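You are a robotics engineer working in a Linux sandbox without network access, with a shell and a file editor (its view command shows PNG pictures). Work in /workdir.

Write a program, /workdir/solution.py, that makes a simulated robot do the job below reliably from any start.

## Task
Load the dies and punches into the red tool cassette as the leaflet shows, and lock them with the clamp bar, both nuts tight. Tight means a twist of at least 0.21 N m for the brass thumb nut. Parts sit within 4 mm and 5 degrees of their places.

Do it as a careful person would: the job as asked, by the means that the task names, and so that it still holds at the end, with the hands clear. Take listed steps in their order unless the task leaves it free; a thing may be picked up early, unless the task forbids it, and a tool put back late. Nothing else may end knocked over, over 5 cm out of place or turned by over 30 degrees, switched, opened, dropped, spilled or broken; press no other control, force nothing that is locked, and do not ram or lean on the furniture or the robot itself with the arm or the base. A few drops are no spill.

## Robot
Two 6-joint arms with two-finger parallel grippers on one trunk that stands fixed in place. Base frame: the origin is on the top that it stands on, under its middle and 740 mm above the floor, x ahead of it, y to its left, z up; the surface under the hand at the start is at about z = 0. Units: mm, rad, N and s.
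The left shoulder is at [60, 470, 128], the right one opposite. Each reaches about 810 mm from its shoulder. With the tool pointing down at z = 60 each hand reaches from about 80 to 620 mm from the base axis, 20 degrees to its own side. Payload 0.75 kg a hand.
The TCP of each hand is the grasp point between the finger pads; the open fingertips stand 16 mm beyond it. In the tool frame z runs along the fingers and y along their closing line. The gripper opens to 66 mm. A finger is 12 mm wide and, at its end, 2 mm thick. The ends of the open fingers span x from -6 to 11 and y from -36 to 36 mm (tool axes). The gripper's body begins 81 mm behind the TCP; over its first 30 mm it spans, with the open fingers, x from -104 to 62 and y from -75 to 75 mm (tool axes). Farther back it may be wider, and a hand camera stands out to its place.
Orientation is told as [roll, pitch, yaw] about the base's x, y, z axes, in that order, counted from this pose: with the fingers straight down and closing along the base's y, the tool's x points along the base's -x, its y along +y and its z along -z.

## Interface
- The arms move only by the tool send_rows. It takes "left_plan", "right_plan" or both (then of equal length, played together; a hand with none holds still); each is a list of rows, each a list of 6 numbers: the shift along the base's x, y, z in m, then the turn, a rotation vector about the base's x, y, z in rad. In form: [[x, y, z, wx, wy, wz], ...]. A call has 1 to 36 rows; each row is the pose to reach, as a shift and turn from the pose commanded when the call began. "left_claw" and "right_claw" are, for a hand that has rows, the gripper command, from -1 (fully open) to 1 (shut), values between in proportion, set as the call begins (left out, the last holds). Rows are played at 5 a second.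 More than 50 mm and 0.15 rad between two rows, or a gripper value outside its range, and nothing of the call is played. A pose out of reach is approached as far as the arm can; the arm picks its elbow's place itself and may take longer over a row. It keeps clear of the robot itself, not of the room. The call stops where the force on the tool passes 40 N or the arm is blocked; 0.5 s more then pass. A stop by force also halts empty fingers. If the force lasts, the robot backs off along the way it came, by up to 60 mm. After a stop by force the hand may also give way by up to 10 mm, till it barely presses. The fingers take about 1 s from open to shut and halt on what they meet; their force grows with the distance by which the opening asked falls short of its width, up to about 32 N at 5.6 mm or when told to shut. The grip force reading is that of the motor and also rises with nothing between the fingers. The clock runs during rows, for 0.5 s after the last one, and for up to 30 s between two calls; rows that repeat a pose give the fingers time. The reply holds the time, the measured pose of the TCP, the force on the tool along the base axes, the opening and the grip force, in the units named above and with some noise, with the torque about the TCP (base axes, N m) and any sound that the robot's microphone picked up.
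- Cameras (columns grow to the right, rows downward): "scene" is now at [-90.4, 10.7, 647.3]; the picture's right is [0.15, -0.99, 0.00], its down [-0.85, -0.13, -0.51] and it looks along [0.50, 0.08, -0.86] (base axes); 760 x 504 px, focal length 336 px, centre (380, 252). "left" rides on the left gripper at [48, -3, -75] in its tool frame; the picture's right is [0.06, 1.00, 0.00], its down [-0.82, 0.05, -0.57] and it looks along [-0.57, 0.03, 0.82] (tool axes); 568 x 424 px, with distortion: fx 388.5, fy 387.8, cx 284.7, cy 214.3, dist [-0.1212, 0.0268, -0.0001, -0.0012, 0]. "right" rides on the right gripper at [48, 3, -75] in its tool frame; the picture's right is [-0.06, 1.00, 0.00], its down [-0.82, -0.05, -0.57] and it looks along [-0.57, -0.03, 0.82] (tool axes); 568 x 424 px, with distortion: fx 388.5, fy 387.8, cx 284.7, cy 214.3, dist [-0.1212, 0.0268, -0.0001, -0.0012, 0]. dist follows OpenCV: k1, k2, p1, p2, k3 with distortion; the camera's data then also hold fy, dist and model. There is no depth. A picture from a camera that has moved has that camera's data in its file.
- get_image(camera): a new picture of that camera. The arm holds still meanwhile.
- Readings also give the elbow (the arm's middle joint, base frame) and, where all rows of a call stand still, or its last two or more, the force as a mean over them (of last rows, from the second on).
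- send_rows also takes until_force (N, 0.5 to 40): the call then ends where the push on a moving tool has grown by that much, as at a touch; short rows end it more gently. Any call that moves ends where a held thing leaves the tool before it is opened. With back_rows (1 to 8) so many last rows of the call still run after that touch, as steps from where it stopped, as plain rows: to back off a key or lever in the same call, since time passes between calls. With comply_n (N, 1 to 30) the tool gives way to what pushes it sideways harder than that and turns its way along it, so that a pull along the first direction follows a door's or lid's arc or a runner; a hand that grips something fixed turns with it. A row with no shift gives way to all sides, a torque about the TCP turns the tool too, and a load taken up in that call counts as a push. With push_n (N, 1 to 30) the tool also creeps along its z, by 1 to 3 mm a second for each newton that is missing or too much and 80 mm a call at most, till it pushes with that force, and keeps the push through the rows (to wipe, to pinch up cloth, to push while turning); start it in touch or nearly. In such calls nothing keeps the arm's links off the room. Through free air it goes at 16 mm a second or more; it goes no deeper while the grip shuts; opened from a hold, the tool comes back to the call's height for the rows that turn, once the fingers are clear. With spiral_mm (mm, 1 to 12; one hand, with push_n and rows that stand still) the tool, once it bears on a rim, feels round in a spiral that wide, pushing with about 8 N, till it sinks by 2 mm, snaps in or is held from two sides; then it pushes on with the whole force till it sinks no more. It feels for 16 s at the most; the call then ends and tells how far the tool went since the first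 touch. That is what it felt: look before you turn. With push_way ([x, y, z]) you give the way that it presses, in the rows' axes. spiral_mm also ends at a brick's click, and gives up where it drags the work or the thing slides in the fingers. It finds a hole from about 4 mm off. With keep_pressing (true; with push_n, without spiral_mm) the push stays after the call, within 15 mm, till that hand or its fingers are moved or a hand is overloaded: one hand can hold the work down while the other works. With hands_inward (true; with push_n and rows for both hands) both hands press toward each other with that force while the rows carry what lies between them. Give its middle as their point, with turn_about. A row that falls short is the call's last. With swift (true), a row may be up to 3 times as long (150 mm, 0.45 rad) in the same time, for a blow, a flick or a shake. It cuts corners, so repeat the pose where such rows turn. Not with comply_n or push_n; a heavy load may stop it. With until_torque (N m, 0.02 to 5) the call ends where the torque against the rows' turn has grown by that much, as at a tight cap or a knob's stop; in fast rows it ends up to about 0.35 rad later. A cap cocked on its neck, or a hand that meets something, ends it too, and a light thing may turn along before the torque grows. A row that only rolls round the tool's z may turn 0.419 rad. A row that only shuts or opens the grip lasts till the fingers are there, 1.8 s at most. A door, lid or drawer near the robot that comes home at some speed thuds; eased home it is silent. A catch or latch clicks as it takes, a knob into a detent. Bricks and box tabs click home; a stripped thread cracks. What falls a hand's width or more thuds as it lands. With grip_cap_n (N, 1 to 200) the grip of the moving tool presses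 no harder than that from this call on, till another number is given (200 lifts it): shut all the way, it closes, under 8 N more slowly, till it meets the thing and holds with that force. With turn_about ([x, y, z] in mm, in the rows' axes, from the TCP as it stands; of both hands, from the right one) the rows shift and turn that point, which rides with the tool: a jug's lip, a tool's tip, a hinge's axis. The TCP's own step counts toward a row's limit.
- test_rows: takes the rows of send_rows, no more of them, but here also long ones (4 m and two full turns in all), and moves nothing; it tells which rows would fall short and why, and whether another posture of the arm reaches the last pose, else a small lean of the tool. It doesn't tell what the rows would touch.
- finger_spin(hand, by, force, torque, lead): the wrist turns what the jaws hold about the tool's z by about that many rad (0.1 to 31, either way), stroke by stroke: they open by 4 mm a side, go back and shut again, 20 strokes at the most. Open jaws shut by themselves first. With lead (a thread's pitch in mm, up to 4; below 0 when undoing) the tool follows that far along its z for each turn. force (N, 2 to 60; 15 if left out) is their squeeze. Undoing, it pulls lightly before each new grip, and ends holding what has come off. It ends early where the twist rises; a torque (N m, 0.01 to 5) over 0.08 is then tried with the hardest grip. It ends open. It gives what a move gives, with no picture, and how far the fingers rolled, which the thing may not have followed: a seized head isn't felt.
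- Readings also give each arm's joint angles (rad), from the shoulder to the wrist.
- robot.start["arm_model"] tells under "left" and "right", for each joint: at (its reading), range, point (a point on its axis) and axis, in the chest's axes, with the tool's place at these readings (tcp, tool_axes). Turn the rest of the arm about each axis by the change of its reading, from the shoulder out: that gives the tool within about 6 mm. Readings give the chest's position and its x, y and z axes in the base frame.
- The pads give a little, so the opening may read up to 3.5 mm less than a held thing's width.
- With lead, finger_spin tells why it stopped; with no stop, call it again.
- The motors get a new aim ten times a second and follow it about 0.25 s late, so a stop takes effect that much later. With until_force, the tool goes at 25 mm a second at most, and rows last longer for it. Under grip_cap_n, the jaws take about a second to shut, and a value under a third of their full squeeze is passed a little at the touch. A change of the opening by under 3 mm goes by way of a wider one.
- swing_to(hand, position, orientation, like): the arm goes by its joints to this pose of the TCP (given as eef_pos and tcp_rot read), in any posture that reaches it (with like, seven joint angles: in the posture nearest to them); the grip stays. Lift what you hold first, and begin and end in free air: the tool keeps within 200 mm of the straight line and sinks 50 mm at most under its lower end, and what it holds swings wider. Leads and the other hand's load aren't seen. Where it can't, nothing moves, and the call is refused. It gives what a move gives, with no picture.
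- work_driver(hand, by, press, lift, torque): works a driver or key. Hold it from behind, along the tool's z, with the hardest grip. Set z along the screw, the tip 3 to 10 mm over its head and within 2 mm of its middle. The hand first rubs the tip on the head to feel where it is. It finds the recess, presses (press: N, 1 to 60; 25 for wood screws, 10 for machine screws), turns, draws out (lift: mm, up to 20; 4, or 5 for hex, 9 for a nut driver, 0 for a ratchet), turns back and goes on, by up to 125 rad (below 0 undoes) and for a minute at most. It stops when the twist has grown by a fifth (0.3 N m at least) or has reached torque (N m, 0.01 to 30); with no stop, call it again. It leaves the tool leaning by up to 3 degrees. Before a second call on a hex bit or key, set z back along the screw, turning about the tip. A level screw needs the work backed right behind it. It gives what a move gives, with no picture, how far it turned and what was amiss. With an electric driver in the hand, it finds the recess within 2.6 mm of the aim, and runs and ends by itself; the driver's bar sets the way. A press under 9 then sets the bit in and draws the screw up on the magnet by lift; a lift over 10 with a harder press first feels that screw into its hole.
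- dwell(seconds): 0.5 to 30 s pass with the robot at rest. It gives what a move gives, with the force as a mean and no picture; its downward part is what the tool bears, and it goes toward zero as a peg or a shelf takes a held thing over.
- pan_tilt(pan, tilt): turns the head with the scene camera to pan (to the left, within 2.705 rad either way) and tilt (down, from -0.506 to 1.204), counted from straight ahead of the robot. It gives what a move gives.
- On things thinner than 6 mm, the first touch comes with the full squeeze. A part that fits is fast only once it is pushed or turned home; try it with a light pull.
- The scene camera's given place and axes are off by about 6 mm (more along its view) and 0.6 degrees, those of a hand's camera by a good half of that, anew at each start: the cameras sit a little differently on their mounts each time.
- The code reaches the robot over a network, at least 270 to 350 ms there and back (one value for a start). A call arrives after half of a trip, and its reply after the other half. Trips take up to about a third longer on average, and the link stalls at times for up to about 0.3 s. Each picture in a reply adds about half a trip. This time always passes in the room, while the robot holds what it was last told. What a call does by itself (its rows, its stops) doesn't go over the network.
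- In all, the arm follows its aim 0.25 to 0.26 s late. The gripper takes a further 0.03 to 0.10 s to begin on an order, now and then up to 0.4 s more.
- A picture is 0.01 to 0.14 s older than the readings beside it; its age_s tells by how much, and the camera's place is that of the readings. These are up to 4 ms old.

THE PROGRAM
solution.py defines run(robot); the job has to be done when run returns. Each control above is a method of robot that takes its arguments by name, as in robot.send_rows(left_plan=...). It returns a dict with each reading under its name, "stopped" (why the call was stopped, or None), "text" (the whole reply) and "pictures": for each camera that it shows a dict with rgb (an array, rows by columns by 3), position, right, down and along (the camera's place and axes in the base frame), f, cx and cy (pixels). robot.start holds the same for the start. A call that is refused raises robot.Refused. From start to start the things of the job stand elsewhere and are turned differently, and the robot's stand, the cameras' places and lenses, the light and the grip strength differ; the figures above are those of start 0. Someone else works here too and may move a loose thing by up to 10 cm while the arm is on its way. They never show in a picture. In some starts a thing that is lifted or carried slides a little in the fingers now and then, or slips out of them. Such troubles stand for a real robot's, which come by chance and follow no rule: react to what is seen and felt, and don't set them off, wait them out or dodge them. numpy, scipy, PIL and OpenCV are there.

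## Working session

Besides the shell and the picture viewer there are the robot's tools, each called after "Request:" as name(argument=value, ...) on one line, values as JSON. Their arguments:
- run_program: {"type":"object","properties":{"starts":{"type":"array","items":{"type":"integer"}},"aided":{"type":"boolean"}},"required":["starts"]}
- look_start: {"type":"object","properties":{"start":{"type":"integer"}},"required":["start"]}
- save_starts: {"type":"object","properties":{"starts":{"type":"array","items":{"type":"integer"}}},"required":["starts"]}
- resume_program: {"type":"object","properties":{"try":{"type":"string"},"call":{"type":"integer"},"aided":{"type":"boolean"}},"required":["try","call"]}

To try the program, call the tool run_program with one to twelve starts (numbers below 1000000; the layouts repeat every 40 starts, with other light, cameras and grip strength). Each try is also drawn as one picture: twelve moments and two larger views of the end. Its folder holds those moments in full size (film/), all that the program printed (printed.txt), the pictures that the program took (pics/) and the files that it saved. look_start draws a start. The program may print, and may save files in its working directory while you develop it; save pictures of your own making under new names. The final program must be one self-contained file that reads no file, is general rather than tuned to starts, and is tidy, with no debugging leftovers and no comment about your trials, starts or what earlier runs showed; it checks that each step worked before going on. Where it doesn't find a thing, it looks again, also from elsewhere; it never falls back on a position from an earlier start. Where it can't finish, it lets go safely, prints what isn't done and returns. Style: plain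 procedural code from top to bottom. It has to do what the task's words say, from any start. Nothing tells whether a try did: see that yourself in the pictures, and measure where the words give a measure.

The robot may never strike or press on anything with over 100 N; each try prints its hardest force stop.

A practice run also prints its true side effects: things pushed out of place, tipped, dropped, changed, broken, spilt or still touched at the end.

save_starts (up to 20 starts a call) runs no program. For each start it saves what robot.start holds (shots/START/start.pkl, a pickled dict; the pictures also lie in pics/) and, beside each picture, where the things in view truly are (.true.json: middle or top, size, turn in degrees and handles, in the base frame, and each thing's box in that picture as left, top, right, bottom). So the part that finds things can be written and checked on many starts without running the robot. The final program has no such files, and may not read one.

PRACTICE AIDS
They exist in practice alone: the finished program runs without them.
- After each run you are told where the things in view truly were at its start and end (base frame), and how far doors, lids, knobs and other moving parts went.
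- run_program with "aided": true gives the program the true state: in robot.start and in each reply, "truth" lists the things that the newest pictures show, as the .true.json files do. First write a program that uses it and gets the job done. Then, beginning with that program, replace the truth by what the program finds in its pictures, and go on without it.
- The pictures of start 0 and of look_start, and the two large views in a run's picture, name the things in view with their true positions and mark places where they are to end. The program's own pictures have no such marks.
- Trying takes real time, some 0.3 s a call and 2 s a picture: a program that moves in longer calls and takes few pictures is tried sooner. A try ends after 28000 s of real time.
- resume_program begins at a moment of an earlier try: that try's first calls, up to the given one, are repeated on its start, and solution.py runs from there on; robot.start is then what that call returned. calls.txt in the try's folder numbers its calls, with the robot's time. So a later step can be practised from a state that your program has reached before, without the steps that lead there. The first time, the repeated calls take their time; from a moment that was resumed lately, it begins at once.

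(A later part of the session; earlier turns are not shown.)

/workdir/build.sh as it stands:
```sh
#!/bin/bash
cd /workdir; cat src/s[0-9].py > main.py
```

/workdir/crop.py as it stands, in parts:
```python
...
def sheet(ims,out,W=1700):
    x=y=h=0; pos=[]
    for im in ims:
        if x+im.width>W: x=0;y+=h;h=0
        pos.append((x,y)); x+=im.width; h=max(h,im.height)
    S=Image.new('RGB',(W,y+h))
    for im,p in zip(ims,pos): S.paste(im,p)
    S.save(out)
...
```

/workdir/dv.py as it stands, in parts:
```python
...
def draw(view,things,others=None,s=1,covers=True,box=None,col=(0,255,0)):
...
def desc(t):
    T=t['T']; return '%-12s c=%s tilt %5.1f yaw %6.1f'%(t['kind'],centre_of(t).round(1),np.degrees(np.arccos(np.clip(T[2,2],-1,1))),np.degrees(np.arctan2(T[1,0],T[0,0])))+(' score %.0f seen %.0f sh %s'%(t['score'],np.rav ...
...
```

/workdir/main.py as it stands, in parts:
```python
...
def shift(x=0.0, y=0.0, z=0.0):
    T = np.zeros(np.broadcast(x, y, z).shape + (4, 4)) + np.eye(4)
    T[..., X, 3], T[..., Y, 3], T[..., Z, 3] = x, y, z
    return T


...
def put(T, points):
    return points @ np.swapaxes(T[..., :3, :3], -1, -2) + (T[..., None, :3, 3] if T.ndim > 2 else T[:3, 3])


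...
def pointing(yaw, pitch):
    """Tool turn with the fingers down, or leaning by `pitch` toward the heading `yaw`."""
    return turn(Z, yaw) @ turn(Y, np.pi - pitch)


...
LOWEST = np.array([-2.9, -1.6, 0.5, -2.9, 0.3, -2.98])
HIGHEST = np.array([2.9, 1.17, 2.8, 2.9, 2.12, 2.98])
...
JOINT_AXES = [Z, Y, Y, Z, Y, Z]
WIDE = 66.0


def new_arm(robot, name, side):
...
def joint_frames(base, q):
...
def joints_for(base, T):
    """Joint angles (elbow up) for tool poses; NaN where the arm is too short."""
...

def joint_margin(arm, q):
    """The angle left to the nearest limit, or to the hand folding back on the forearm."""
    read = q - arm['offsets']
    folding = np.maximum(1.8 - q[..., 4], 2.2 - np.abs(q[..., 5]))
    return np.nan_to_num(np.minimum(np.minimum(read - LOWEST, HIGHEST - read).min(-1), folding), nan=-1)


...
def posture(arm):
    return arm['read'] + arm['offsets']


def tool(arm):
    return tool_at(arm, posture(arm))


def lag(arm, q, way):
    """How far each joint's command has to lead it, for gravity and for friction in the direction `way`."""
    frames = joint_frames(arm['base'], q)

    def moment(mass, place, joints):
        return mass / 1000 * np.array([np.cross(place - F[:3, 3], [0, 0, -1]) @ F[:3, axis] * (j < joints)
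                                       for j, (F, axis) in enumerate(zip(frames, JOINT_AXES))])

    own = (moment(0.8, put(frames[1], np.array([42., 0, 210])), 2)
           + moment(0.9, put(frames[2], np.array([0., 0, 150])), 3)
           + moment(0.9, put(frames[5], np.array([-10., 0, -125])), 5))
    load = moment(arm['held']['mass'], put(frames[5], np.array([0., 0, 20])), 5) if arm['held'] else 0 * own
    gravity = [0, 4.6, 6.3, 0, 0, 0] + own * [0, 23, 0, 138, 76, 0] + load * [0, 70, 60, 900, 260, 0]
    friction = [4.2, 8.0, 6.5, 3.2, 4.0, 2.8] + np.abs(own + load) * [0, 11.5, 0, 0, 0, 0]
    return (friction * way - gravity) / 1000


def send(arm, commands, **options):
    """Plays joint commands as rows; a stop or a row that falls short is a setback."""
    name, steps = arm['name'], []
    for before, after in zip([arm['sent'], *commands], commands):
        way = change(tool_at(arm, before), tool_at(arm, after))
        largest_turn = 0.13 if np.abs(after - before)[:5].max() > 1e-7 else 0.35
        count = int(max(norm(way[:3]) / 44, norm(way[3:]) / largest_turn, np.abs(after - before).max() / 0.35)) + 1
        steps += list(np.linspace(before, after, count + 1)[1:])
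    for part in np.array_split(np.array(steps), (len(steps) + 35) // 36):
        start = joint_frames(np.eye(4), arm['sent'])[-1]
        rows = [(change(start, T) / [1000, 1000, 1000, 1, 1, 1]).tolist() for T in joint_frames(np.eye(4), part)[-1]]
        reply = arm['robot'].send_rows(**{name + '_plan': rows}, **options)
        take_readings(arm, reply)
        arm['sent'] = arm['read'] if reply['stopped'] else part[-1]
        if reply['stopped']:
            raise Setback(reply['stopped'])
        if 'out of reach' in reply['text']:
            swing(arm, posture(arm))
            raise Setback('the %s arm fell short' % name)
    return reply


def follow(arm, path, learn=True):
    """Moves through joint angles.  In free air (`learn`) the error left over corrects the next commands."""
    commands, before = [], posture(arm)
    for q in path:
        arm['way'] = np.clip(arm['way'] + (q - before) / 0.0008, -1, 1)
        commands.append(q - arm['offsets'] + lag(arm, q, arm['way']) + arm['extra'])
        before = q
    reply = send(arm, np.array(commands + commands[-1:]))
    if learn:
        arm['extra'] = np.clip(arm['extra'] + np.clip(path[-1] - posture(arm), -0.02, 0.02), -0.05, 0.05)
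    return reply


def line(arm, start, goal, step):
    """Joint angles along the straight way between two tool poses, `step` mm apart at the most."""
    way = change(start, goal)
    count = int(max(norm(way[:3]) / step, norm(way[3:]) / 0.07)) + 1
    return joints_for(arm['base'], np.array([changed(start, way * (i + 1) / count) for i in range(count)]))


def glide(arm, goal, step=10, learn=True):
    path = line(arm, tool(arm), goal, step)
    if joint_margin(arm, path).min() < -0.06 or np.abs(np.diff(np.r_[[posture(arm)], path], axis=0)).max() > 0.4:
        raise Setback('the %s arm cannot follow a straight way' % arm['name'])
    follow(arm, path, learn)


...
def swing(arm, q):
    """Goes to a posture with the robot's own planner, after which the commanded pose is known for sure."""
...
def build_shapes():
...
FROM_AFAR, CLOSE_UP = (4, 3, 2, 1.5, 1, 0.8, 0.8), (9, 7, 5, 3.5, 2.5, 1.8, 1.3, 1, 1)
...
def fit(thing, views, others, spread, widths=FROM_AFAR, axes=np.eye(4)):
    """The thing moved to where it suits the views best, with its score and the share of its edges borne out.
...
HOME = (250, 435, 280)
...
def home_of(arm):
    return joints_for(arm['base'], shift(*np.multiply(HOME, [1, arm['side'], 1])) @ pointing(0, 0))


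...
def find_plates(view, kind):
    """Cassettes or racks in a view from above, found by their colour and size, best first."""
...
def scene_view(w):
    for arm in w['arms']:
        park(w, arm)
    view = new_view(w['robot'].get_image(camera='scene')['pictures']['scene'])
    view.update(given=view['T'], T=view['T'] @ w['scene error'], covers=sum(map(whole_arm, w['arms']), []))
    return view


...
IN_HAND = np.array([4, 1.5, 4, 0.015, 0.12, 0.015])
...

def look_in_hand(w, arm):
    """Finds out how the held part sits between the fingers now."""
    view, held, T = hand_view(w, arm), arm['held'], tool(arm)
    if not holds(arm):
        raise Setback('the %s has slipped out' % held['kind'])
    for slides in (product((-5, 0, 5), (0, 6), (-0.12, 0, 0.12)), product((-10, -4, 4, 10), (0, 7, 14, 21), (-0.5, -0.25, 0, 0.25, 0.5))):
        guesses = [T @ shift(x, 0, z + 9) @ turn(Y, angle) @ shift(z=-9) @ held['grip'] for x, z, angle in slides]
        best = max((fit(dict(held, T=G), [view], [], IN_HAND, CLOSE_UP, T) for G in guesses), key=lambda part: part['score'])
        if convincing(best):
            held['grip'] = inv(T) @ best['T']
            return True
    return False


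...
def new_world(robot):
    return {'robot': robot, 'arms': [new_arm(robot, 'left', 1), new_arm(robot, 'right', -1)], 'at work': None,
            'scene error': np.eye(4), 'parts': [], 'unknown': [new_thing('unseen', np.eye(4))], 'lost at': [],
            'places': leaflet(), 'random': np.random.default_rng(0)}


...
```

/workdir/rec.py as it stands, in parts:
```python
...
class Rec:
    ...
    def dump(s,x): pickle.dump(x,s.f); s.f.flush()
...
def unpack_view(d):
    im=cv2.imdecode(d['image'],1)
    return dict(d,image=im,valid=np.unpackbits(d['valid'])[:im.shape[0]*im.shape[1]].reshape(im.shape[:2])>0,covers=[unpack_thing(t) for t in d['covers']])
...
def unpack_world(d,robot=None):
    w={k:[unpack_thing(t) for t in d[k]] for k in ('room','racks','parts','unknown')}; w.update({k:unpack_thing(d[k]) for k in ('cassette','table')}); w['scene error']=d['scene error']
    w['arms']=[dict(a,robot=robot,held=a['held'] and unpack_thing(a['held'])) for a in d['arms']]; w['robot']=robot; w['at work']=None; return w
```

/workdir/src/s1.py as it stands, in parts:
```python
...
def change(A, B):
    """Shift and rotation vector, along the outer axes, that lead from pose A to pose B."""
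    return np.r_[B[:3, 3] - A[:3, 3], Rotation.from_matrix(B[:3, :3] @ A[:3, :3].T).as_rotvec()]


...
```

View /tmp/o.png

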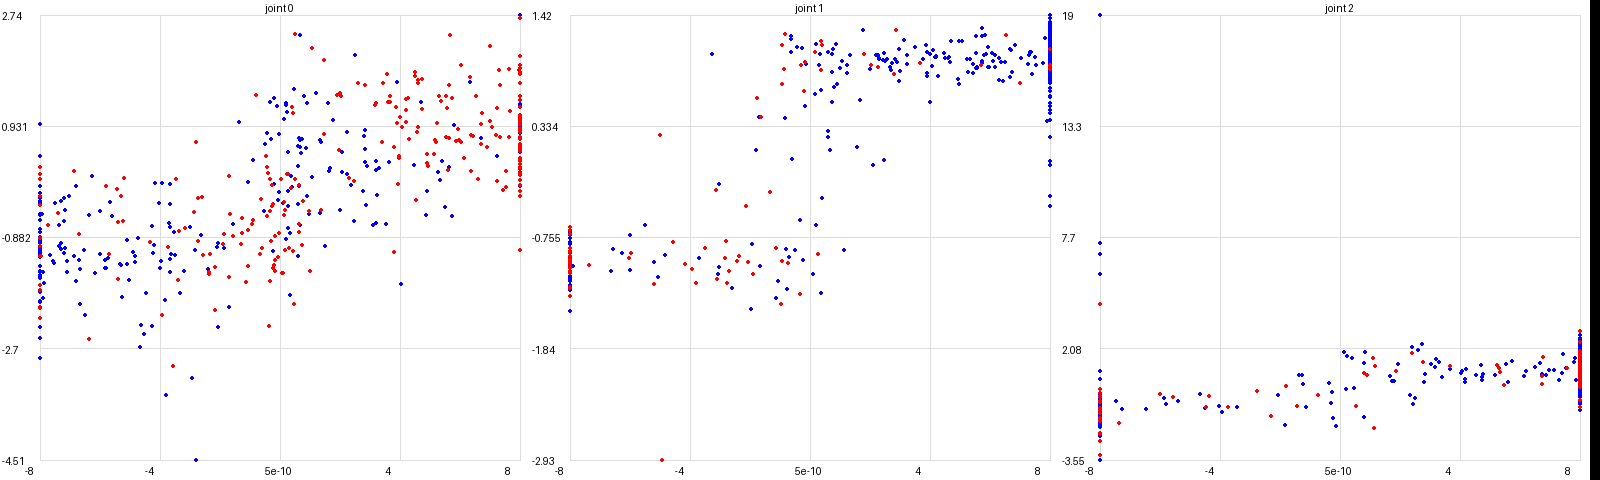

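```bash
cd /workdir; python3 - <<'E'
import re
s=open('src/s1.py').read()
a=s.index('def lag(arm, q, way):'); b=s.index('def send(')
s=s[:a]+'''def lag(arm, q):
    """By how much each joint sags behind its command, and by how much friction holds it back."""
    frames = joint_frames(arm['base'], q)

    def moment(mass, place, joints):
        return mass / 1000 * np.array([np.cross(place - F[:3, 3], [0, 0, -1]) @ F[:3, axis] * (j < joints)
                                       for j, (F, axis) in enumerate(zip(frames, JOINT_AXES))])

    own = (moment(0.8, put(frames[1], np.array([42., 0, 210])), 2)
           + moment(0.9, put(frames[2], np.array([0., 0, 150])), 3)
           + moment(0.9, put(frames[5], np.array([-10., 0, -125])), 5))
    load = moment(payload(arm), put(frames[5], np.array([0., 0, 20])), 5)
    sag = [0, 2.6, 6.3, 0, 0, 0] + own * [0, 24.7, 0, 127, 47, 0] + load * [0, 50, 31, 130, 58, 0]
    friction = [2.9, 8.6, 7.3, 2.1, 3.8, 2.6] + np.abs(own * 11.4 + load * 19) * [0, 1, 0, 0, 0, 0]
    return sag / 1000, friction / 1000


'''+s[b:]
a=s.index('def follow('); b=s.index('def line(')
s=s[:a]+'''def follow(arm, path, learn=True):
    """Moves through joint angles.  The commands lead a moving joint by its friction and let the others stick.
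    In free air (`learn`) the error left over corrects the next commands."""
    commands, start = [], posture(arm)
    rest = start
    for q in path:
        moving = np.abs(q - rest) > STICKING
        arm['way'] = np.where(moving, np.sign(q - rest), arm['way'])
        rest = np.clip(rest, q - STICKING, q + STICKING)
        sag, friction = lag(arm, q)
        lead = arm['way'] * np.where(moving, friction, (friction - 0.005).clip(0))
        commands.append(q - arm['offsets'] - sag + lead + arm['extra'])
    reply = send(arm, np.array(commands + commands[-1:]))
    if learn:
        error = np.where(moving, path[-1], rest) - posture(arm)
        arm['extra'] = np.clip(arm['extra'] + LEARNING * error.clip(-0.02, 0.02), -0.04, 0.04)
    return reply


'''+s[b:]
s=s.replace("WIDE = 66.0\n","WIDE = 66.0\nSTICKING, LEARNING = 0.0012, 0.3\n")
s=s.replace('''def joint_margin(arm, q):
    """The angle left to the nearest limit, or to the hand folding back on the forearm."""
    read = q - arm['offsets']
    folding = np.maximum(1.8 - q[..., 4], 2.2 - np.abs(q[..., 5]))
    return np.nan_to_num(np.minimum(np.minimum(read - LOWEST, HIGHEST - read).min(-1), folding), nan=-1)
''','''def payload(arm):
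    return arm['held']['shape']['mass'] if arm['held'] else 0


def joint_margin(arm, q):
    """The angle left to the nearest limit, to the hand folding back on the forearm, or to an elbow so straight
    that its friction reads as a push on the tool."""
    read = q - arm['offsets']
    folding = np.maximum(1.8 - q[..., 4], 2.2 - np.abs(q[..., 5]))
    stretching = q[..., 2] - 0.8 - 0.35 * payload(arm)
    limits = np.minimum(read - LOWEST, HIGHEST - read).min(-1)
    return np.nan_to_num(np.minimum(limits, np.minimum(folding, stretching)), nan=-1)
''')
open('src/s1.py','w').write(s)
E
./build.sh
cat > ctl0.py <<'E'
import main,pickle,numpy as np
from main import *
def run(robot):
    build_shapes(); w=new_world(robot); c=[t for t in robot.start['truth'] if 'cassette' in t['name']][0]['centre']
    for arm in w['arms']:
        glide(arm, shift(HOME[X], tool(arm)[Y, 3], HOME[Z]) @ pointing(0, 0), 40, learn=False); swing(arm, home_of(arm))
    arm=min(w['arms'],key=lambda a:abs(a['base'][1,3]-c[1])); s=arm['side']; rng=np.random.default_rng(0); out=[]
    for rep in range(10):
        T=shift(c[0]+rng.choice([-32,32]),c[1]+rng.uniform(-50,50),80)@pointing(-s*np.pi/2,rng.choice([0,.13,.26,.39]))
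        if joint_margin(arm,joints_for(arm['base'],shift(z=80)@T))<0.05: continue
        for name,(st,le,step) in dict(a=(.0003,.3,4.5),b=(.0012,.3,4.5),c=(.0012,.3,1.5),d=(.002,.3,4.5),e=(.0012,0,4.5)).items():
            main.STICKING,main.LEARNING=st,le; arm['extra']*=0
            glide(arm,shift(0,s*40,130)@T,25); glide(arm,shift(z=63)@T,12); ms=[]
            for h in np.arange(54,-1,-9):
                A=shift(z=h)@T; glide(arm,A,step); ms.append((tool(arm)-A)[:3]@[0,0,40,1])
            out.append((name,rep,np.array(ms)))
    pickle.dump(out,open('out.pk','wb'))
    for n in 'abcde':
        m=np.concatenate([o[2][1:] for o in out if o[0]==n]); print(n,len(m),np.sqrt((m**2).mean(0)).round(2),np.abs(m).max(0).round(1))
E
cat > solution.py <<'E'
import sys; sys.path.insert(0,'/workdir')
import ctl0
def run(robot): ctl0.run(robot)
E
```

```text
(no output)
```

Request:
run_program(starts=[55,45], aided=true)

```text
start 55: the program crashed; ended at 0 s after 0 calls; force stops 0; side effects: none; picture: runs/026_start55/film.png
truly, at the start (base frame, mm): green-banded die middle [420.0, 241.0, 30.0], turned 160.0 degrees; red-banded die middle [79.0, 261.0, 30.0], turned -34.0 degrees; blue-banded die middle [157.0, 74.0, 30.0], turned -7.0 degrees; yellow-banded die middle [149.0, 241.0, 30.0], turned 39.0 degrees; ear punch middle [395.0, -141.0, 40.0], turned -5.0 degrees; orange-banded punch middle [170.0, -151.0, 40.0], turned 122.0 degrees; blue-banded punch middle [447.0, -270.0, 40.0], turned 5.0 degrees; ear punch middle [171.0, -275.0, 40.0], turned 26.0 degrees; clamp bar middle [436.0, 38.0, 47.0], turned -89.0 degrees; brass thumb nut middle [102.0, 152.0, 9.0], turned 89.0 degrees; brass thumb nut middle [170.0, -45.0, 9.0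], turned -98.0 degrees; leaflet middle [611.0, 101.0, 133.0], turned -90.0 degrees
truly, at the end (base frame, mm): green-banded die middle [420.0, 241.0, 30.0], turned 160.0 degrees; red-banded die middle [79.0, 261.0, 30.0], turned -34.0 degrees; blue-banded die middle [157.0, 74.0, 30.0], turned -7.0 degrees; yellow-banded die middle [149.0, 241.0, 30.0], turned 39.0 degrees; ear punch middle [395.0, -141.0, 40.0], turned -5.0 degrees; orange-banded punch middle [170.0, -151.0, 40.0], turned 122.0 degrees; blue-banded punch middle [447.0, -270.0, 40.0], turned 5.0 degrees; ear punch middle [171.0, -275.0, 40.0], turned 26.0 degrees; clamp bar middle [436.0, 38.0, 47.0], turned -89.0 degrees; brass thumb nut middle [102.0, 152.0, 9.0], turned 89.0 degrees; brass thumb nut middle [170.0, -45.0, 9.0], turned -98.0 degrees; leaflet middle [611.0, 101.0, 133.0], turned -90.0 degrees
Traceback (most recent call last):
  File "solution.py", line 3, in run
    def run(robot): ctl0.run(robot)
                    ~~~~~~~~^^^^^^^
  File "/workdir/ctl0.py", line 4, in run
    build_shapes(); w=new_world(robot); c=[t for t in robot.start['truth'] if 'cassette' in t['name']][0]['centre']
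                                          ~~~~~~~~~~~~~~~~~~~~~~~~~~~~~~~~~~~~~~~~~~~~~~~~~~~~~~~~~~~~^^^
IndexError: list index out of range

start 45: the program crashed; ended at 0 s after 0 calls; force stops 0; side effects: none; picture: runs/026_start45/film.png
truly, at the start (base frame, mm): green-banded die middle [406.0, 199.0, 30.0], turned -177.0 degrees; red-banded die middle [188.0, 59.0, 30.0], turned -80.0 degrees; blue-banded die middle [110.0, -44.0, 30.0], turned 179.0 degrees; yellow-banded die middle [180.0, 167.0, 30.0], turned 103.0 degrees; ear punch middle [444.0, -456.0, 14.0], turned 67.0 degrees; orange-banded punch middle [328.0, -529.0, 14.0], turned 37.0 degrees; blue-banded punch middle [309.0, -241.0, 26.0], turned 88.0 degrees; ear punch middle [194.0, -102.0, 40.0], turned -159.0 degrees; clamp bar middle [425.0, 24.0, 47.0], turned 76.0 degrees; brass thumb nut middle [427.0, 255.0, 9.0], turned -74.0 degrees; brass thumb nut middle [222.0, -536.0, 9.0], turned 50.0 degrees; ring binder middle [620.0, 460.0, 159.0], turned -88.0 degrees; pen pot middle [690.0, -570.0, 49.0], turned -90.0 degrees
truly, at the end (base frame, mm): green-banded die middle [406.0, 199.0, 30.0], turned -177.0 degrees; red-banded die middle [188.0, 59.0, 30.0], turned -80.0 degrees; blue-banded die middle [110.0, -44.0, 30.0], turned 179.0 degrees; yellow-banded die middle [180.0, 167.0, 30.0], turned 103.0 degrees; ear punch middle [444.0, -456.0, 14.0], turned 67.0 degrees; orange-banded punch middle [328.0, -529.0, 14.0], turned 37.0 degrees; blue-banded punch middle [309.0, -241.0, 26.0], turned 88.0 degrees; ear punch middle [194.0, -102.0, 40.0], turned -159.0 degrees; clamp bar middle [425.0, 24.0, 47.0], turned 76.0 degrees; brass thumb nut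 middle [427.0, 255.0, 9.0], turned -74.0 degrees; brass thumb nut middle [222.0, -536.0, 9.0], turned 50.0 degrees; ring binder middle [620.0, 460.0, 159.0], turned -88.0 degrees; pen pot middle [690.0, -570.0, 49.0], turned -90.0 degrees
Traceback (most recent call last):
  File "solution.py", line 3, in run
    def run(robot): ctl0.run(robot)
                    ~~~~~~~~^^^^^^^
  File "/workdir/ctl0.py", line 4, in run
    build_shapes(); w=new_world(robot); c=[t for t in robot.start['truth'] if 'cassette' in t['name']][0]['centre']
                                          ~~~~~~~~~~~~~~~~~~~~~~~~~~~~~~~~~~~~~~~~~~~~~~~~~~~~~~~~~~~~^^^
IndexError: list index out of range
```

```bash
cd /workdir; python3 - <<'E'
s=open('ctl0.py').read()
s=s.replace("; c=[t for t in robot.start['truth'] if 'cassette' in t['name']][0]['centre']","")
s=s.replace("    arm=min(w","    robot.pan_tilt(pan=0,tilt=1.05); c=find_plates(scene_view(w),'cassette')[0]['T'][:3,3]\n    arm=min(w")
open('ctl0.py','w').write(s)
E
cat ctl0.py; grep -n "def follow" -A18 main.py | head -30
```

```text
import main,pickle,numpy as np
from main import *
def run(robot):
    build_shapes(); w=new_world(robot)
    for arm in w['arms']:
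        glide(arm, shift(HOME[X], tool(arm)[Y, 3], HOME[Z]) @ pointing(0, 0), 40, learn=False); swing(arm, home_of(arm))
    robot.pan_tilt(pan=0,tilt=1.05); c=find_plates(scene_view(w),'cassette')[0]['T'][:3,3]
    arm=min(w['arms'],key=lambda a:abs(a['base'][1,3]-c[1])); s=arm['side']; rng=np.random.default_rng(0); out=[]
    for rep in range(10):
        T=shift(c[0]+rng.choice([-32,32]),c[1]+rng.uniform(-50,50),80)@pointing(-s*np.pi/2,rng.choice([0,.13,.26,.39]))
        if joint_margin(arm,joints_for(arm['base'],shift(z=80)@T))<0.05: continue
        for name,(st,le,step) in dict(a=(.0003,.3,4.5),b=(.0012,.3,4.5),c=(.0012,.3,1.5),d=(.002,.3,4.5),e=(.0012,0,4.5)).items():
            main.STICKING,main.LEARNING=st,le; arm['extra']*=0
            glide(arm,shift(0,s*40,130)@T,25); glide(arm,shift(z=63)@T,12); ms=[]
            for h in np.arange(54,-1,-9):
                A=shift(z=h)@T; glide(arm,A,step); ms.append((tool(arm)-A)[:3]@[0,0,40,1])
            out.append((name,rep,np.array(ms)))
    pickle.dump(out,open('out.pk','wb'))
    for n in 'abcde':
        m=np.concatenate([o[2][1:] for o in out if o[0]==n]); print(n,len(m),np.sqrt((m**2).mean(0)).round(2),np.abs(m).max(0).round(1))
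192:def follow(arm, path, learn=True):
193-    """Moves through joint angles.  The commands lead a moving joint by its friction and let the others stick.
194-    In free air (`learn`) the error left over corrects the next commands."""
195-    commands, start = [], posture(arm)
196-    rest = start
197-    for q in path:
198-        moving = np.abs(q - rest) > STICKING
199-        arm['way'] = np.where(moving, np.sign(q - rest), arm['way'])
200-        rest = np.clip(rest, q - STICKING, q + STICKING)
201-        sag, friction = lag(arm, q)
202-        lead = arm['way'] * np.where(moving, friction, (friction - 0.005).clip(0))
203-        commands.append(q - arm['offsets'] - sag + lead + arm['extra'])
204-    reply = send(arm, np.array(commands + commands[-1:]))
205-    if learn:
206-        error = np.where(moving, path[-1], rest) - posture(arm)
207-        arm['extra'] = np.clip(arm['extra'] + LEARNING * error.clip(-0.02, 0.02), -0.04, 0.04)
208-    return reply
209-
210-
```

Request:
run_program(starts=[55,45], aided=true)

```text
start 55: the program ran to its end; ended at 775 s after 411 calls; force stops 0; side effects: none; picture: runs/027_start55/film.png
truly, at the start (base frame, mm): green-banded die middle [420.0, 241.0, 30.0], turned 160.0 degrees; red-banded die middle [79.0, 261.0, 30.0], turned -34.0 degrees; blue-banded die middle [157.0, 74.0, 30.0], turned -7.0 degrees; yellow-banded die middle [149.0, 241.0, 30.0], turned 39.0 degrees; ear punch middle [395.0, -141.0, 40.0], turned -5.0 degrees; orange-banded punch middle [170.0, -151.0, 40.0], turned 122.0 degrees; blue-banded punch middle [447.0, -270.0, 40.0], turned 5.0 degrees; ear punch middle [171.0, -275.0, 40.0], turned 26.0 degrees; clamp bar middle [436.0, 38.0, 47.0], turned -89.0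 degrees; brass thumb nut middle [102.0, 152.0, 9.0], turned 89.0 degrees; brass thumb nut middle [170.0, -45.0, 9.0], turned -98.0 degrees; leaflet middle [611.0, 101.0, 133.0], turned -90.0 degrees
truly, at the end (base frame, mm): green-banded die middle [420.0, 241.0, 30.0], turned 160.0 degrees; red-banded die middle [79.0, 261.0, 30.0], turned -34.0 degrees; blue-banded die middle [157.0, 74.0, 30.0], turned -7.0 degrees; yellow-banded die middle [149.0, 241.0, 30.0], turned 39.0 degrees; ear punch middle [395.0, -141.0, 40.0], turned -5.0 degrees; orange-banded punch middle [170.0, -151.0, 40.0], turned 122.0 degrees; blue-banded punch middle [447.0, -270.0, 40.0], turned 5.0 degrees; ear punch middle [171.0, -275.0, 40.0], turned 26.0 degrees; clamp bar middle [436.0, 38.0, 47.0], turned -89.0 degrees; brass thumb nut middle [102.0, 152.0, 9.0], turned 89.0 degrees; brass thumb nut middle [170.0, -45.0, 9.0], turned -98.0 degrees; leaflet middle [611.0, 101.0, 133.0], turned -90.0 degrees
a 54 [0.46 0.51 0.63] [1.  1.1 1.5]
b 54 [0.52 0.53 0.72] [1.8 1.4 1.6]
c 54 [0.5  0.53 0.73] [1.2 1.5 1.9]
d 54 [0.61 0.53 0.74] [1.6 1.1 1.8]
e 54 [0.66 0.92 0.77] [1.6 1.9 2. ]

start 45: the program ran to its end; ended at 840 s after 456 calls; force stops 0; side effects: none; picture: runs/027_start45/film.png
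truly, at the start (base frame, mm): green-banded die middle [406.0, 199.0, 30.0], turned -177.0 degrees; red-banded die middle [188.0, 59.0, 30.0], turned -80.0 degrees; blue-banded die middle [110.0, -44.0, 30.0], turned 179.0 degrees; yellow-banded die middle [180.0, 167.0, 30.0], turned 103.0 degrees; ear punch middle [444.0, -456.0, 14.0], turned 67.0 degrees; orange-banded punch middle [328.0, -529.0, 14.0], turned 37.0 degrees; blue-banded punch middle [309.0, -241.0, 26.0], turned 88.0 degrees; ear punch middle [194.0, -102.0, 40.0], turned -159.0 degrees; clamp bar middle [425.0, 24.0, 47.0], turned 76.0 degrees; brass thumb nut middle [427.0, 255.0, 9.0], turned -74.0 degrees; brass thumb nut middle [222.0, -536.0, 9.0], turned 50.0 degrees; ring binder middle [620.0, 460.0, 159.0], turned -88.0 degrees; pen pot middle [690.0, -570.0, 49.0], turned -90.0 degrees
truly, at the end (base frame, mm): green-banded die middle [406.0, 199.0, 30.0], turned -177.0 degrees; red-banded die middle [188.0, 59.0, 30.0], turned -80.0 degrees; blue-banded die middle [110.0, -44.0, 30.0], turned 179.0 degrees; yellow-banded die middle [180.0, 167.0, 30.0], turned 103.0 degrees; ear punch middle [444.0, -456.0, 14.0], turned 67.0 degrees; orange-banded punch middle [328.0, -529.0, 14.0], turned 37.0 degrees; blue-banded punch middle [309.0, -241.0, 26.0], turned 88.0 degrees; ear punch middle [184.0, -151.0, 14.0], turned -160.0 degrees; clamp bar middle [425.0, 24.0, 47.0], turned 76.0 degrees; brass thumb nut middle [427.0, 255.0, 9.0], turned -74.0 degrees; brass thumb nut middle [222.0, -536.0, 9.0], turned 50.0 degrees; leaflet middle [633.0, 0.0, 133.0], turned -90.0 degrees; ring binder middle [620.0, 460.0, 159.0], turned -88.0 degrees
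a 60 [0.59 1.33 2.18] [ 1.8  8.7 15.1]
b 60 [0.52 0.58 0.5 ] [1.3 1.5 1. ]
c 60 [0.47 0.44 0.55] [1.  1.1 1.7]
d 60 [0.51 0.49 0.55] [1.2 1.2 1.5]
e 60 [0.87 1.12 0.47] [1.8 2.5 1. ]
```

```bash
cd /workdir; sed -i 's/STICKING, LEARNING = 0.0012, 0.3/STICKING, LEARNING = 0.001, 0.3/' src/s1.py; ./build.sh
cat > v1.py <<'E'
from dv import *
import rec,sys
build_shapes()
ims=[]
for run in ('45','52','55','59'):
    for n,who,d,vs,a in rec.load('runs/025_start%s/views.pk'%run):
        if who=='look_in_hand':
            w=rec.unpack_world(d); arm=[x for x in w['arms'] if x['name']==a][0]; v=rec.unpack_view(vs[0]); main.hand_view=lambda *a:v
            g=arm['held']['grip'].copy(); T=tool(arm)
            b=fit(dict(arm['held'],T=T@g),[v],[],IN_HAND,CLOSE_UP,T)
            r=main.look_in_hand(w,arm); b2=fit(dict(arm['held'],T=T@arm['held']['grip']),[v],[],IN_HAND*.01,(1,),T)
            print(run,n,r,desc(b)[:13],desc(b)[60:],'|',desc(b2)[60:],change(g,arm['held']['grip'])*[1,1,1,57,57,57])
            if not r or b2['shares'][0]<.56: ims.append(draw(v,[b],s=2,box=(130,150,490,460)).resize((480,413)))
sheet(ims[:12],'/tmp/o.png',1450)
E
python3 v1.py
```

```text
45 117 True ear punch     re 106 seen 140 sh [0.83 0.99 0.  ] | re 106 seen 140 sh [0.83 0.99 0.  ] [-0.4   1.71 -0.08  0.1  -0.13 -0.15]
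45 121 True ear punch     re 104 seen 140 sh [0.81 1.   0.  ] | re 104 seen 140 sh [0.81 1.   0.  ] [-0.01  0.12  0.06 -0.02  0.02  0.01]
45 146 True ear punch     score 151 seen 190 sh [0.78 1.   0.  ] | score 151 seen 190 sh [0.78 1.   0.  ] [-0.14  1.29  0.91 -0.54  1.03 -0.51]
45 168 True ear punch     score 137 seen 206 sh [0.76 0.98 0.  ] | score 137 seen 206 sh [0.76 0.98 0.  ] [-0.03 -0.22  0.37  0.07  0.39  0.08]
45 193 True orange punch  score 165 seen 163 sh [0.87 1.   0.94] | score 165 seen 163 sh [0.87 1.   0.94] [-0.16 -0.36 -0.37 -0.26  0.22 -0.07]
45 217 False orange punch  re 17 seen 126 sh [0.24 0.98 0.  ] | re 10 seen 130 sh [0.2  0.98 0.  ] [0. 0. 0. 0. 0. 0.]
45 221 False orange punch  score -10 seen 126 sh [0.24 0.39 0.  ] | score -14 seen 130 sh [0.21 0.39 0.  ] [0. 0. 0. 0. 0. 0.]
45 243 True orange punch  re 88 seen 124 sh [0.81 0.98 0.  ] | re 88 seen 124 sh [0.81 0.98 0.  ] [ 0.1   0.18  0.3   0.03  0.33 -0.19]
45 275 True blue punch    re 61 seen 85 sh [0.77 1.   0.  ] | re 61 seen 85 sh [0.77 1.   0.  ] [-0.23 -0.12  0.2   0.35  0.22 -0.24]
45 309 False green die     re 27 seen 132 sh [0.28 1.   0.  ] | re 16 seen 137 sh [0.19 1.   0.  ] [0. 0. 0. 0. 0. 0.]
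45 313 False green die     re 17 seen 140 sh [0.24 0.92 0.  ] | re 11 seen 137 sh [0.19 0.91 0.  ] [0. 0. 0. 0. 0. 0.]
45 334 True green die     re 101 seen 155 sh [0.75 1.   0.  ] | re 101 seen 155 sh [0.74 1.   0.  ] [ 0.44  0.39  0.7   0.68  0.18 -0.12]
45 358 True red die       re 69 seen 108 sh [0.71 1.   0.  ] | re 69 seen 108 sh [0.71 1.   0.  ] [-0.32 -0.21  0.41  0.02 -0.09  0.26]
45 388 True blue die      re 103 seen 174 sh [0.7 1.  0. ] | re 103 seen 174 sh [0.7 1.  0. ] [-0.36 -0.32  0.93 -0.17 -0.15 -0.08]
45 418 True yellow die    score 68 seen 104 sh [0.79 1.   0.  ] | score 74 seen 126 sh [0.75 1.   0.  ] [ 4.96  0.76  1.48 -0.02  5.62 -0.7 ]
45 422 True yellow die    score 71 seen 126 sh [0.73 1.   0.  ] | score 72 seen 126 sh [0.73 1.   0.  ] [ 1.39  0.36  0.33 -0.33  0.66 -0.19]
45 426 True yellow die    score 66 seen 126 sh [0.69 0.98 0.  ] | score 69 seen 104 sh [0.8 1.  0. ] [-7.66  0.31 -2.33 -0.22 -8.15 -0.3 ]
45 450 True yellow die    score 83 seen 133 sh [0.7  0.99 0.  ] | score 83 seen 133 sh [0.7  0.99 0.  ] [-0.51  0.5   0.42  0.61  0.24 -0.37]
45 480 True clamp bar     re 96 seen 118 sh [0.84 0.   0.93] | re 96 seen 118 sh [0.84 0.   0.93] [ 1.53 -0.53 -0.77  0.21  0.14 -0.04]
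45 491 True clamp bar     re 101 seen 120 sh [0.87 0.   0.93] | re 102 seen 121 sh [0.87 0.   0.93] [-1.72  0.07  1.83 -0.22  0.15 -0.22]
45 516 True nut           re 37 seen 57 sh [0.64 0.   0.92] | re 38 seen 60 sh [0.65 0.   0.9 ] [-0.22 -2.57 -0.31  0.06 -0.24  0.53]
45 665 True nut           score 33 seen 59 sh [0.55 0.   0.93] | score 33 seen 59 sh [0.56 0.   0.94] [-0.    0.1   0.59  0.11 -0.13 -0.14]
52 217 True ear punch     re 101 seen 142 sh [0.78 0.99 0.  ] | re 101 seen 142 sh [0.77 0.99 0.  ] [ 0.39  0.06 -0.17  0.03  0.34 -0.1 ]
52 224 True ear punch     re 102 seen 147 sh [0.76 1.   0.  ] | re 102 seen 147 sh [0.76 1.   0.  ] [-0.51  0.19  3.22 -0.24 -0.42 -0.3 ]
52 300 True ear punch     re 94 seen 151 sh [0.75 1.   0.  ] | re 95 seen 151 sh [0.76 1.   0.  ] [-0.05 -0.23  0.43  0.37  0.16  0.06]
55 111 True ear punch     re 103 seen 146 sh [0.84 0.99 0.  ] | re 103 seen 146 sh [0.84 0.99 0.  ] [-0.32  0.55 -0.29  0.07 -0.18  0.17]
55 158 True ear punch     score 98 seen 146 sh [0.8  0.99 0.  ] | score 98 seen 146 sh [0.8  0.99 0.  ] [ 0.26  0.28  0.13 -0.19  0.26  0.08]
55 180 True ear punch     re 104 seen 145 sh [0.85 0.98 0.  ] | re 104 seen 145 sh [0.84 0.98 0.  ] [ 0.07  0.12 -0.22 -0.31 -0.06  0.21]
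55 206 True ear punch     re 123 seen 164 sh [0.86 0.95 0.  ] | re 123 seen 164 sh [0.85 0.95 0.  ] [ 0.45 -0.43  0.01 -0.47  0.35 -0.1 ]
55 229 True orange punch  re 85 seen 131 sh [0.81 1.   0.  ] | re 86 seen 131 sh [0.82 1.   0.  ] [-0.14  0.31 -0.35 -0.18 -0.13 -0.1 ]
55 262 True blue punch    re 85 seen 118 sh [0.83 1.   0.  ] | re 85 seen 118 sh [0.83 1.   0.  ] [-0.42 -0.78 -0.5  -0.31 -0.26  0.14]
55 270 True blue punch    re 83 seen 118 sh [0.82 1.   0.  ] | re 83 seen 118 sh [0.82 1.   0.  ] [-0.08 -0.1  -0.11  0.03 -0.12 -0.05]
55 296 True green die     re 84 seen 154 sh [0.64 1.   0.  ] | re 85 seen 156 sh [0.63 1.   0.  ] [ 0.11 -0.23  0.62 -0.49  0.54  0.06]
55 322 True red die       re 69 seen 108 sh [0.7 1.  0. ] | re 70 seen 108 sh [0.7 1.  0. ] [ 0.28 -0.51  0.08 -0.8   0.31  0.16]
55 353 True blue die      re 108 seen 172 sh [0.72 1.   0.  ] | re 108 seen 172 sh [0.72 1.   0.  ] [ 0.   -0.03  0.23  0.42  0.13  0.15]
55 380 True yellow die    re 76 seen 134 sh [0.64 1.   0.  ] | re 76 seen 134 sh [0.64 0.99 0.  ] [-0.17 -0.3   0.65 -0.05  0.15  0.11]
55 384 True yellow die    re 78 seen 134 sh [0.65 1.   0.  ] | re 78 seen 134 sh [0.65 1.   0.  ] [ 0.01 -0.03  0.05 -0.    0.08  0.06]
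55 411 True clamp bar     re 83 seen 114 sh [0.8  0.   0.96] | re 83 seen 114 sh [0.8  0.   0.96] [ 2.87 -0.09 -1.21  0.21  0.11 -0.09]
55 413 True clamp bar     re 95 seen 117 sh [0.87 0.   0.96] | re 95 seen 117 sh [0.87 0.   0.97] [-2.3   0.27  1.54 -0.4  -0.06  0.02]
55 417 True clamp bar     re 95 seen 117 sh [0.86 0.   0.98] | re 95 seen 118 sh [0.86 0.   0.98] [-0.28 -0.05  0.37  0.03  0.12  0.  ]
55 443 True nut           re 33 seen 60 sh [0.56 0.   0.93] | re 33 seen 60 sh [0.56 0.   0.93] [-0.18  0.25  0.21  0.17 -0.22 -0.32]
55 586 True nut           re 37 seen 63 sh [0.59 0.   0.96] | re 36 seen 63 sh [0.58 0.   0.96] [-0.07  0.88 -0.44 -0.21 -0.01  0.3 ]
59 114 True ear punch     re 110 seen 143 sh [0.84 1.   0.  ] | re 110 seen 143 sh [0.84 1.   0.  ] [0.58 0.26 3.95 0.26 1.23 0.18]
59 140 True ear punch     re 100 seen 139 sh [0.78 1.   0.  ] | re 99 seen 139 sh [0.78 1.   0.  ] [ 0.26 -0.87  1.92 -0.51  0.45  0.52]
59 163 True orange punch  re 66 seen 124 sh [0.69 0.99 0.  ] | re 69 seen 125 sh [0.71 0.99 0.  ] [ 0.1   0.08  3.4  -0.01  0.6  -0.25]
59 196 True blue punch    re 83 seen 112 sh [0.76 1.   0.  ] | re 83 seen 112 sh [0.76 1.   0.  ] [-0.07  1.14 -0.    0.5   0.14 -0.4 ]
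59 201 True blue punch    re 83 seen 115 sh [0.75 1.   0.  ] | re 83 seen 115 sh [0.75 1.   0.  ] [-0.07  0.02  0.1   0.05 -0.01 -0.  ]
59 232 True green die     re 96 seen 153 sh [0.73 1.   0.  ] | re 96 seen 153 sh [0.72 1.   0.  ] [-0.35  0.17  0.84 -0.36  0.11  0.28]
59 256 True red die       re 79 seen 110 sh [0.79 1.   0.  ] | re 81 seen 110 sh [0.8 1.  0. ] [ 0.21 -0.59  0.42 -0.3   0.11  0.23]
59 286 True blue die      re 107 seen 170 sh [0.73 1.   0.  ] | re 108 seen 170 sh [0.73 1.   0.  ] [-0.14 -0.25  0.4  -0.3   0.39 -0.  ]
59 313 True yellow die    re 92 seen 135 sh [0.75 1.   0.  ] | re 92 seen 135 sh [0.75 1.   0.  ] [ 0.45  0.07  4.4   0.31  1.58 -0.01]
59 339 True clamp bar     re 38 seen 55 sh [0.81 0.   0.97] | re 40 seen 55 sh [0.83 0.   0.99] [-2.61  0.2   2.14  0.34 -0.57  0.38]
59 344 True clamp bar     re 41 seen 56 sh [0.85 0.   0.99] | re 41 seen 56 sh [0.85 0.   0.99] [ 0.81  0.11 -0.18 -0.03  0.51  0.01]
59 350 True clamp bar     re 37 seen 53 sh [0.79 0.   0.98] | re 37 seen 53 sh [0.79 0.   0.98] [ 1.29  0.96 -1.13 -0.48  0.61  0.42]
59 374 True nut           re 36 seen 64 sh [0.59 0.   0.93] | re 36 seen 64 sh [0.59 0.   0.93] [-0.24  0.01  0.51  0.08 -0.04 -0.26]
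59 552 True nut           re 32 seen 58 sh [0.54 0.   0.93] | re 31 seen 58 sh [0.54 0.   0.93] [-0.1   0.52  0.77  0.07  0.98  0.24]
```

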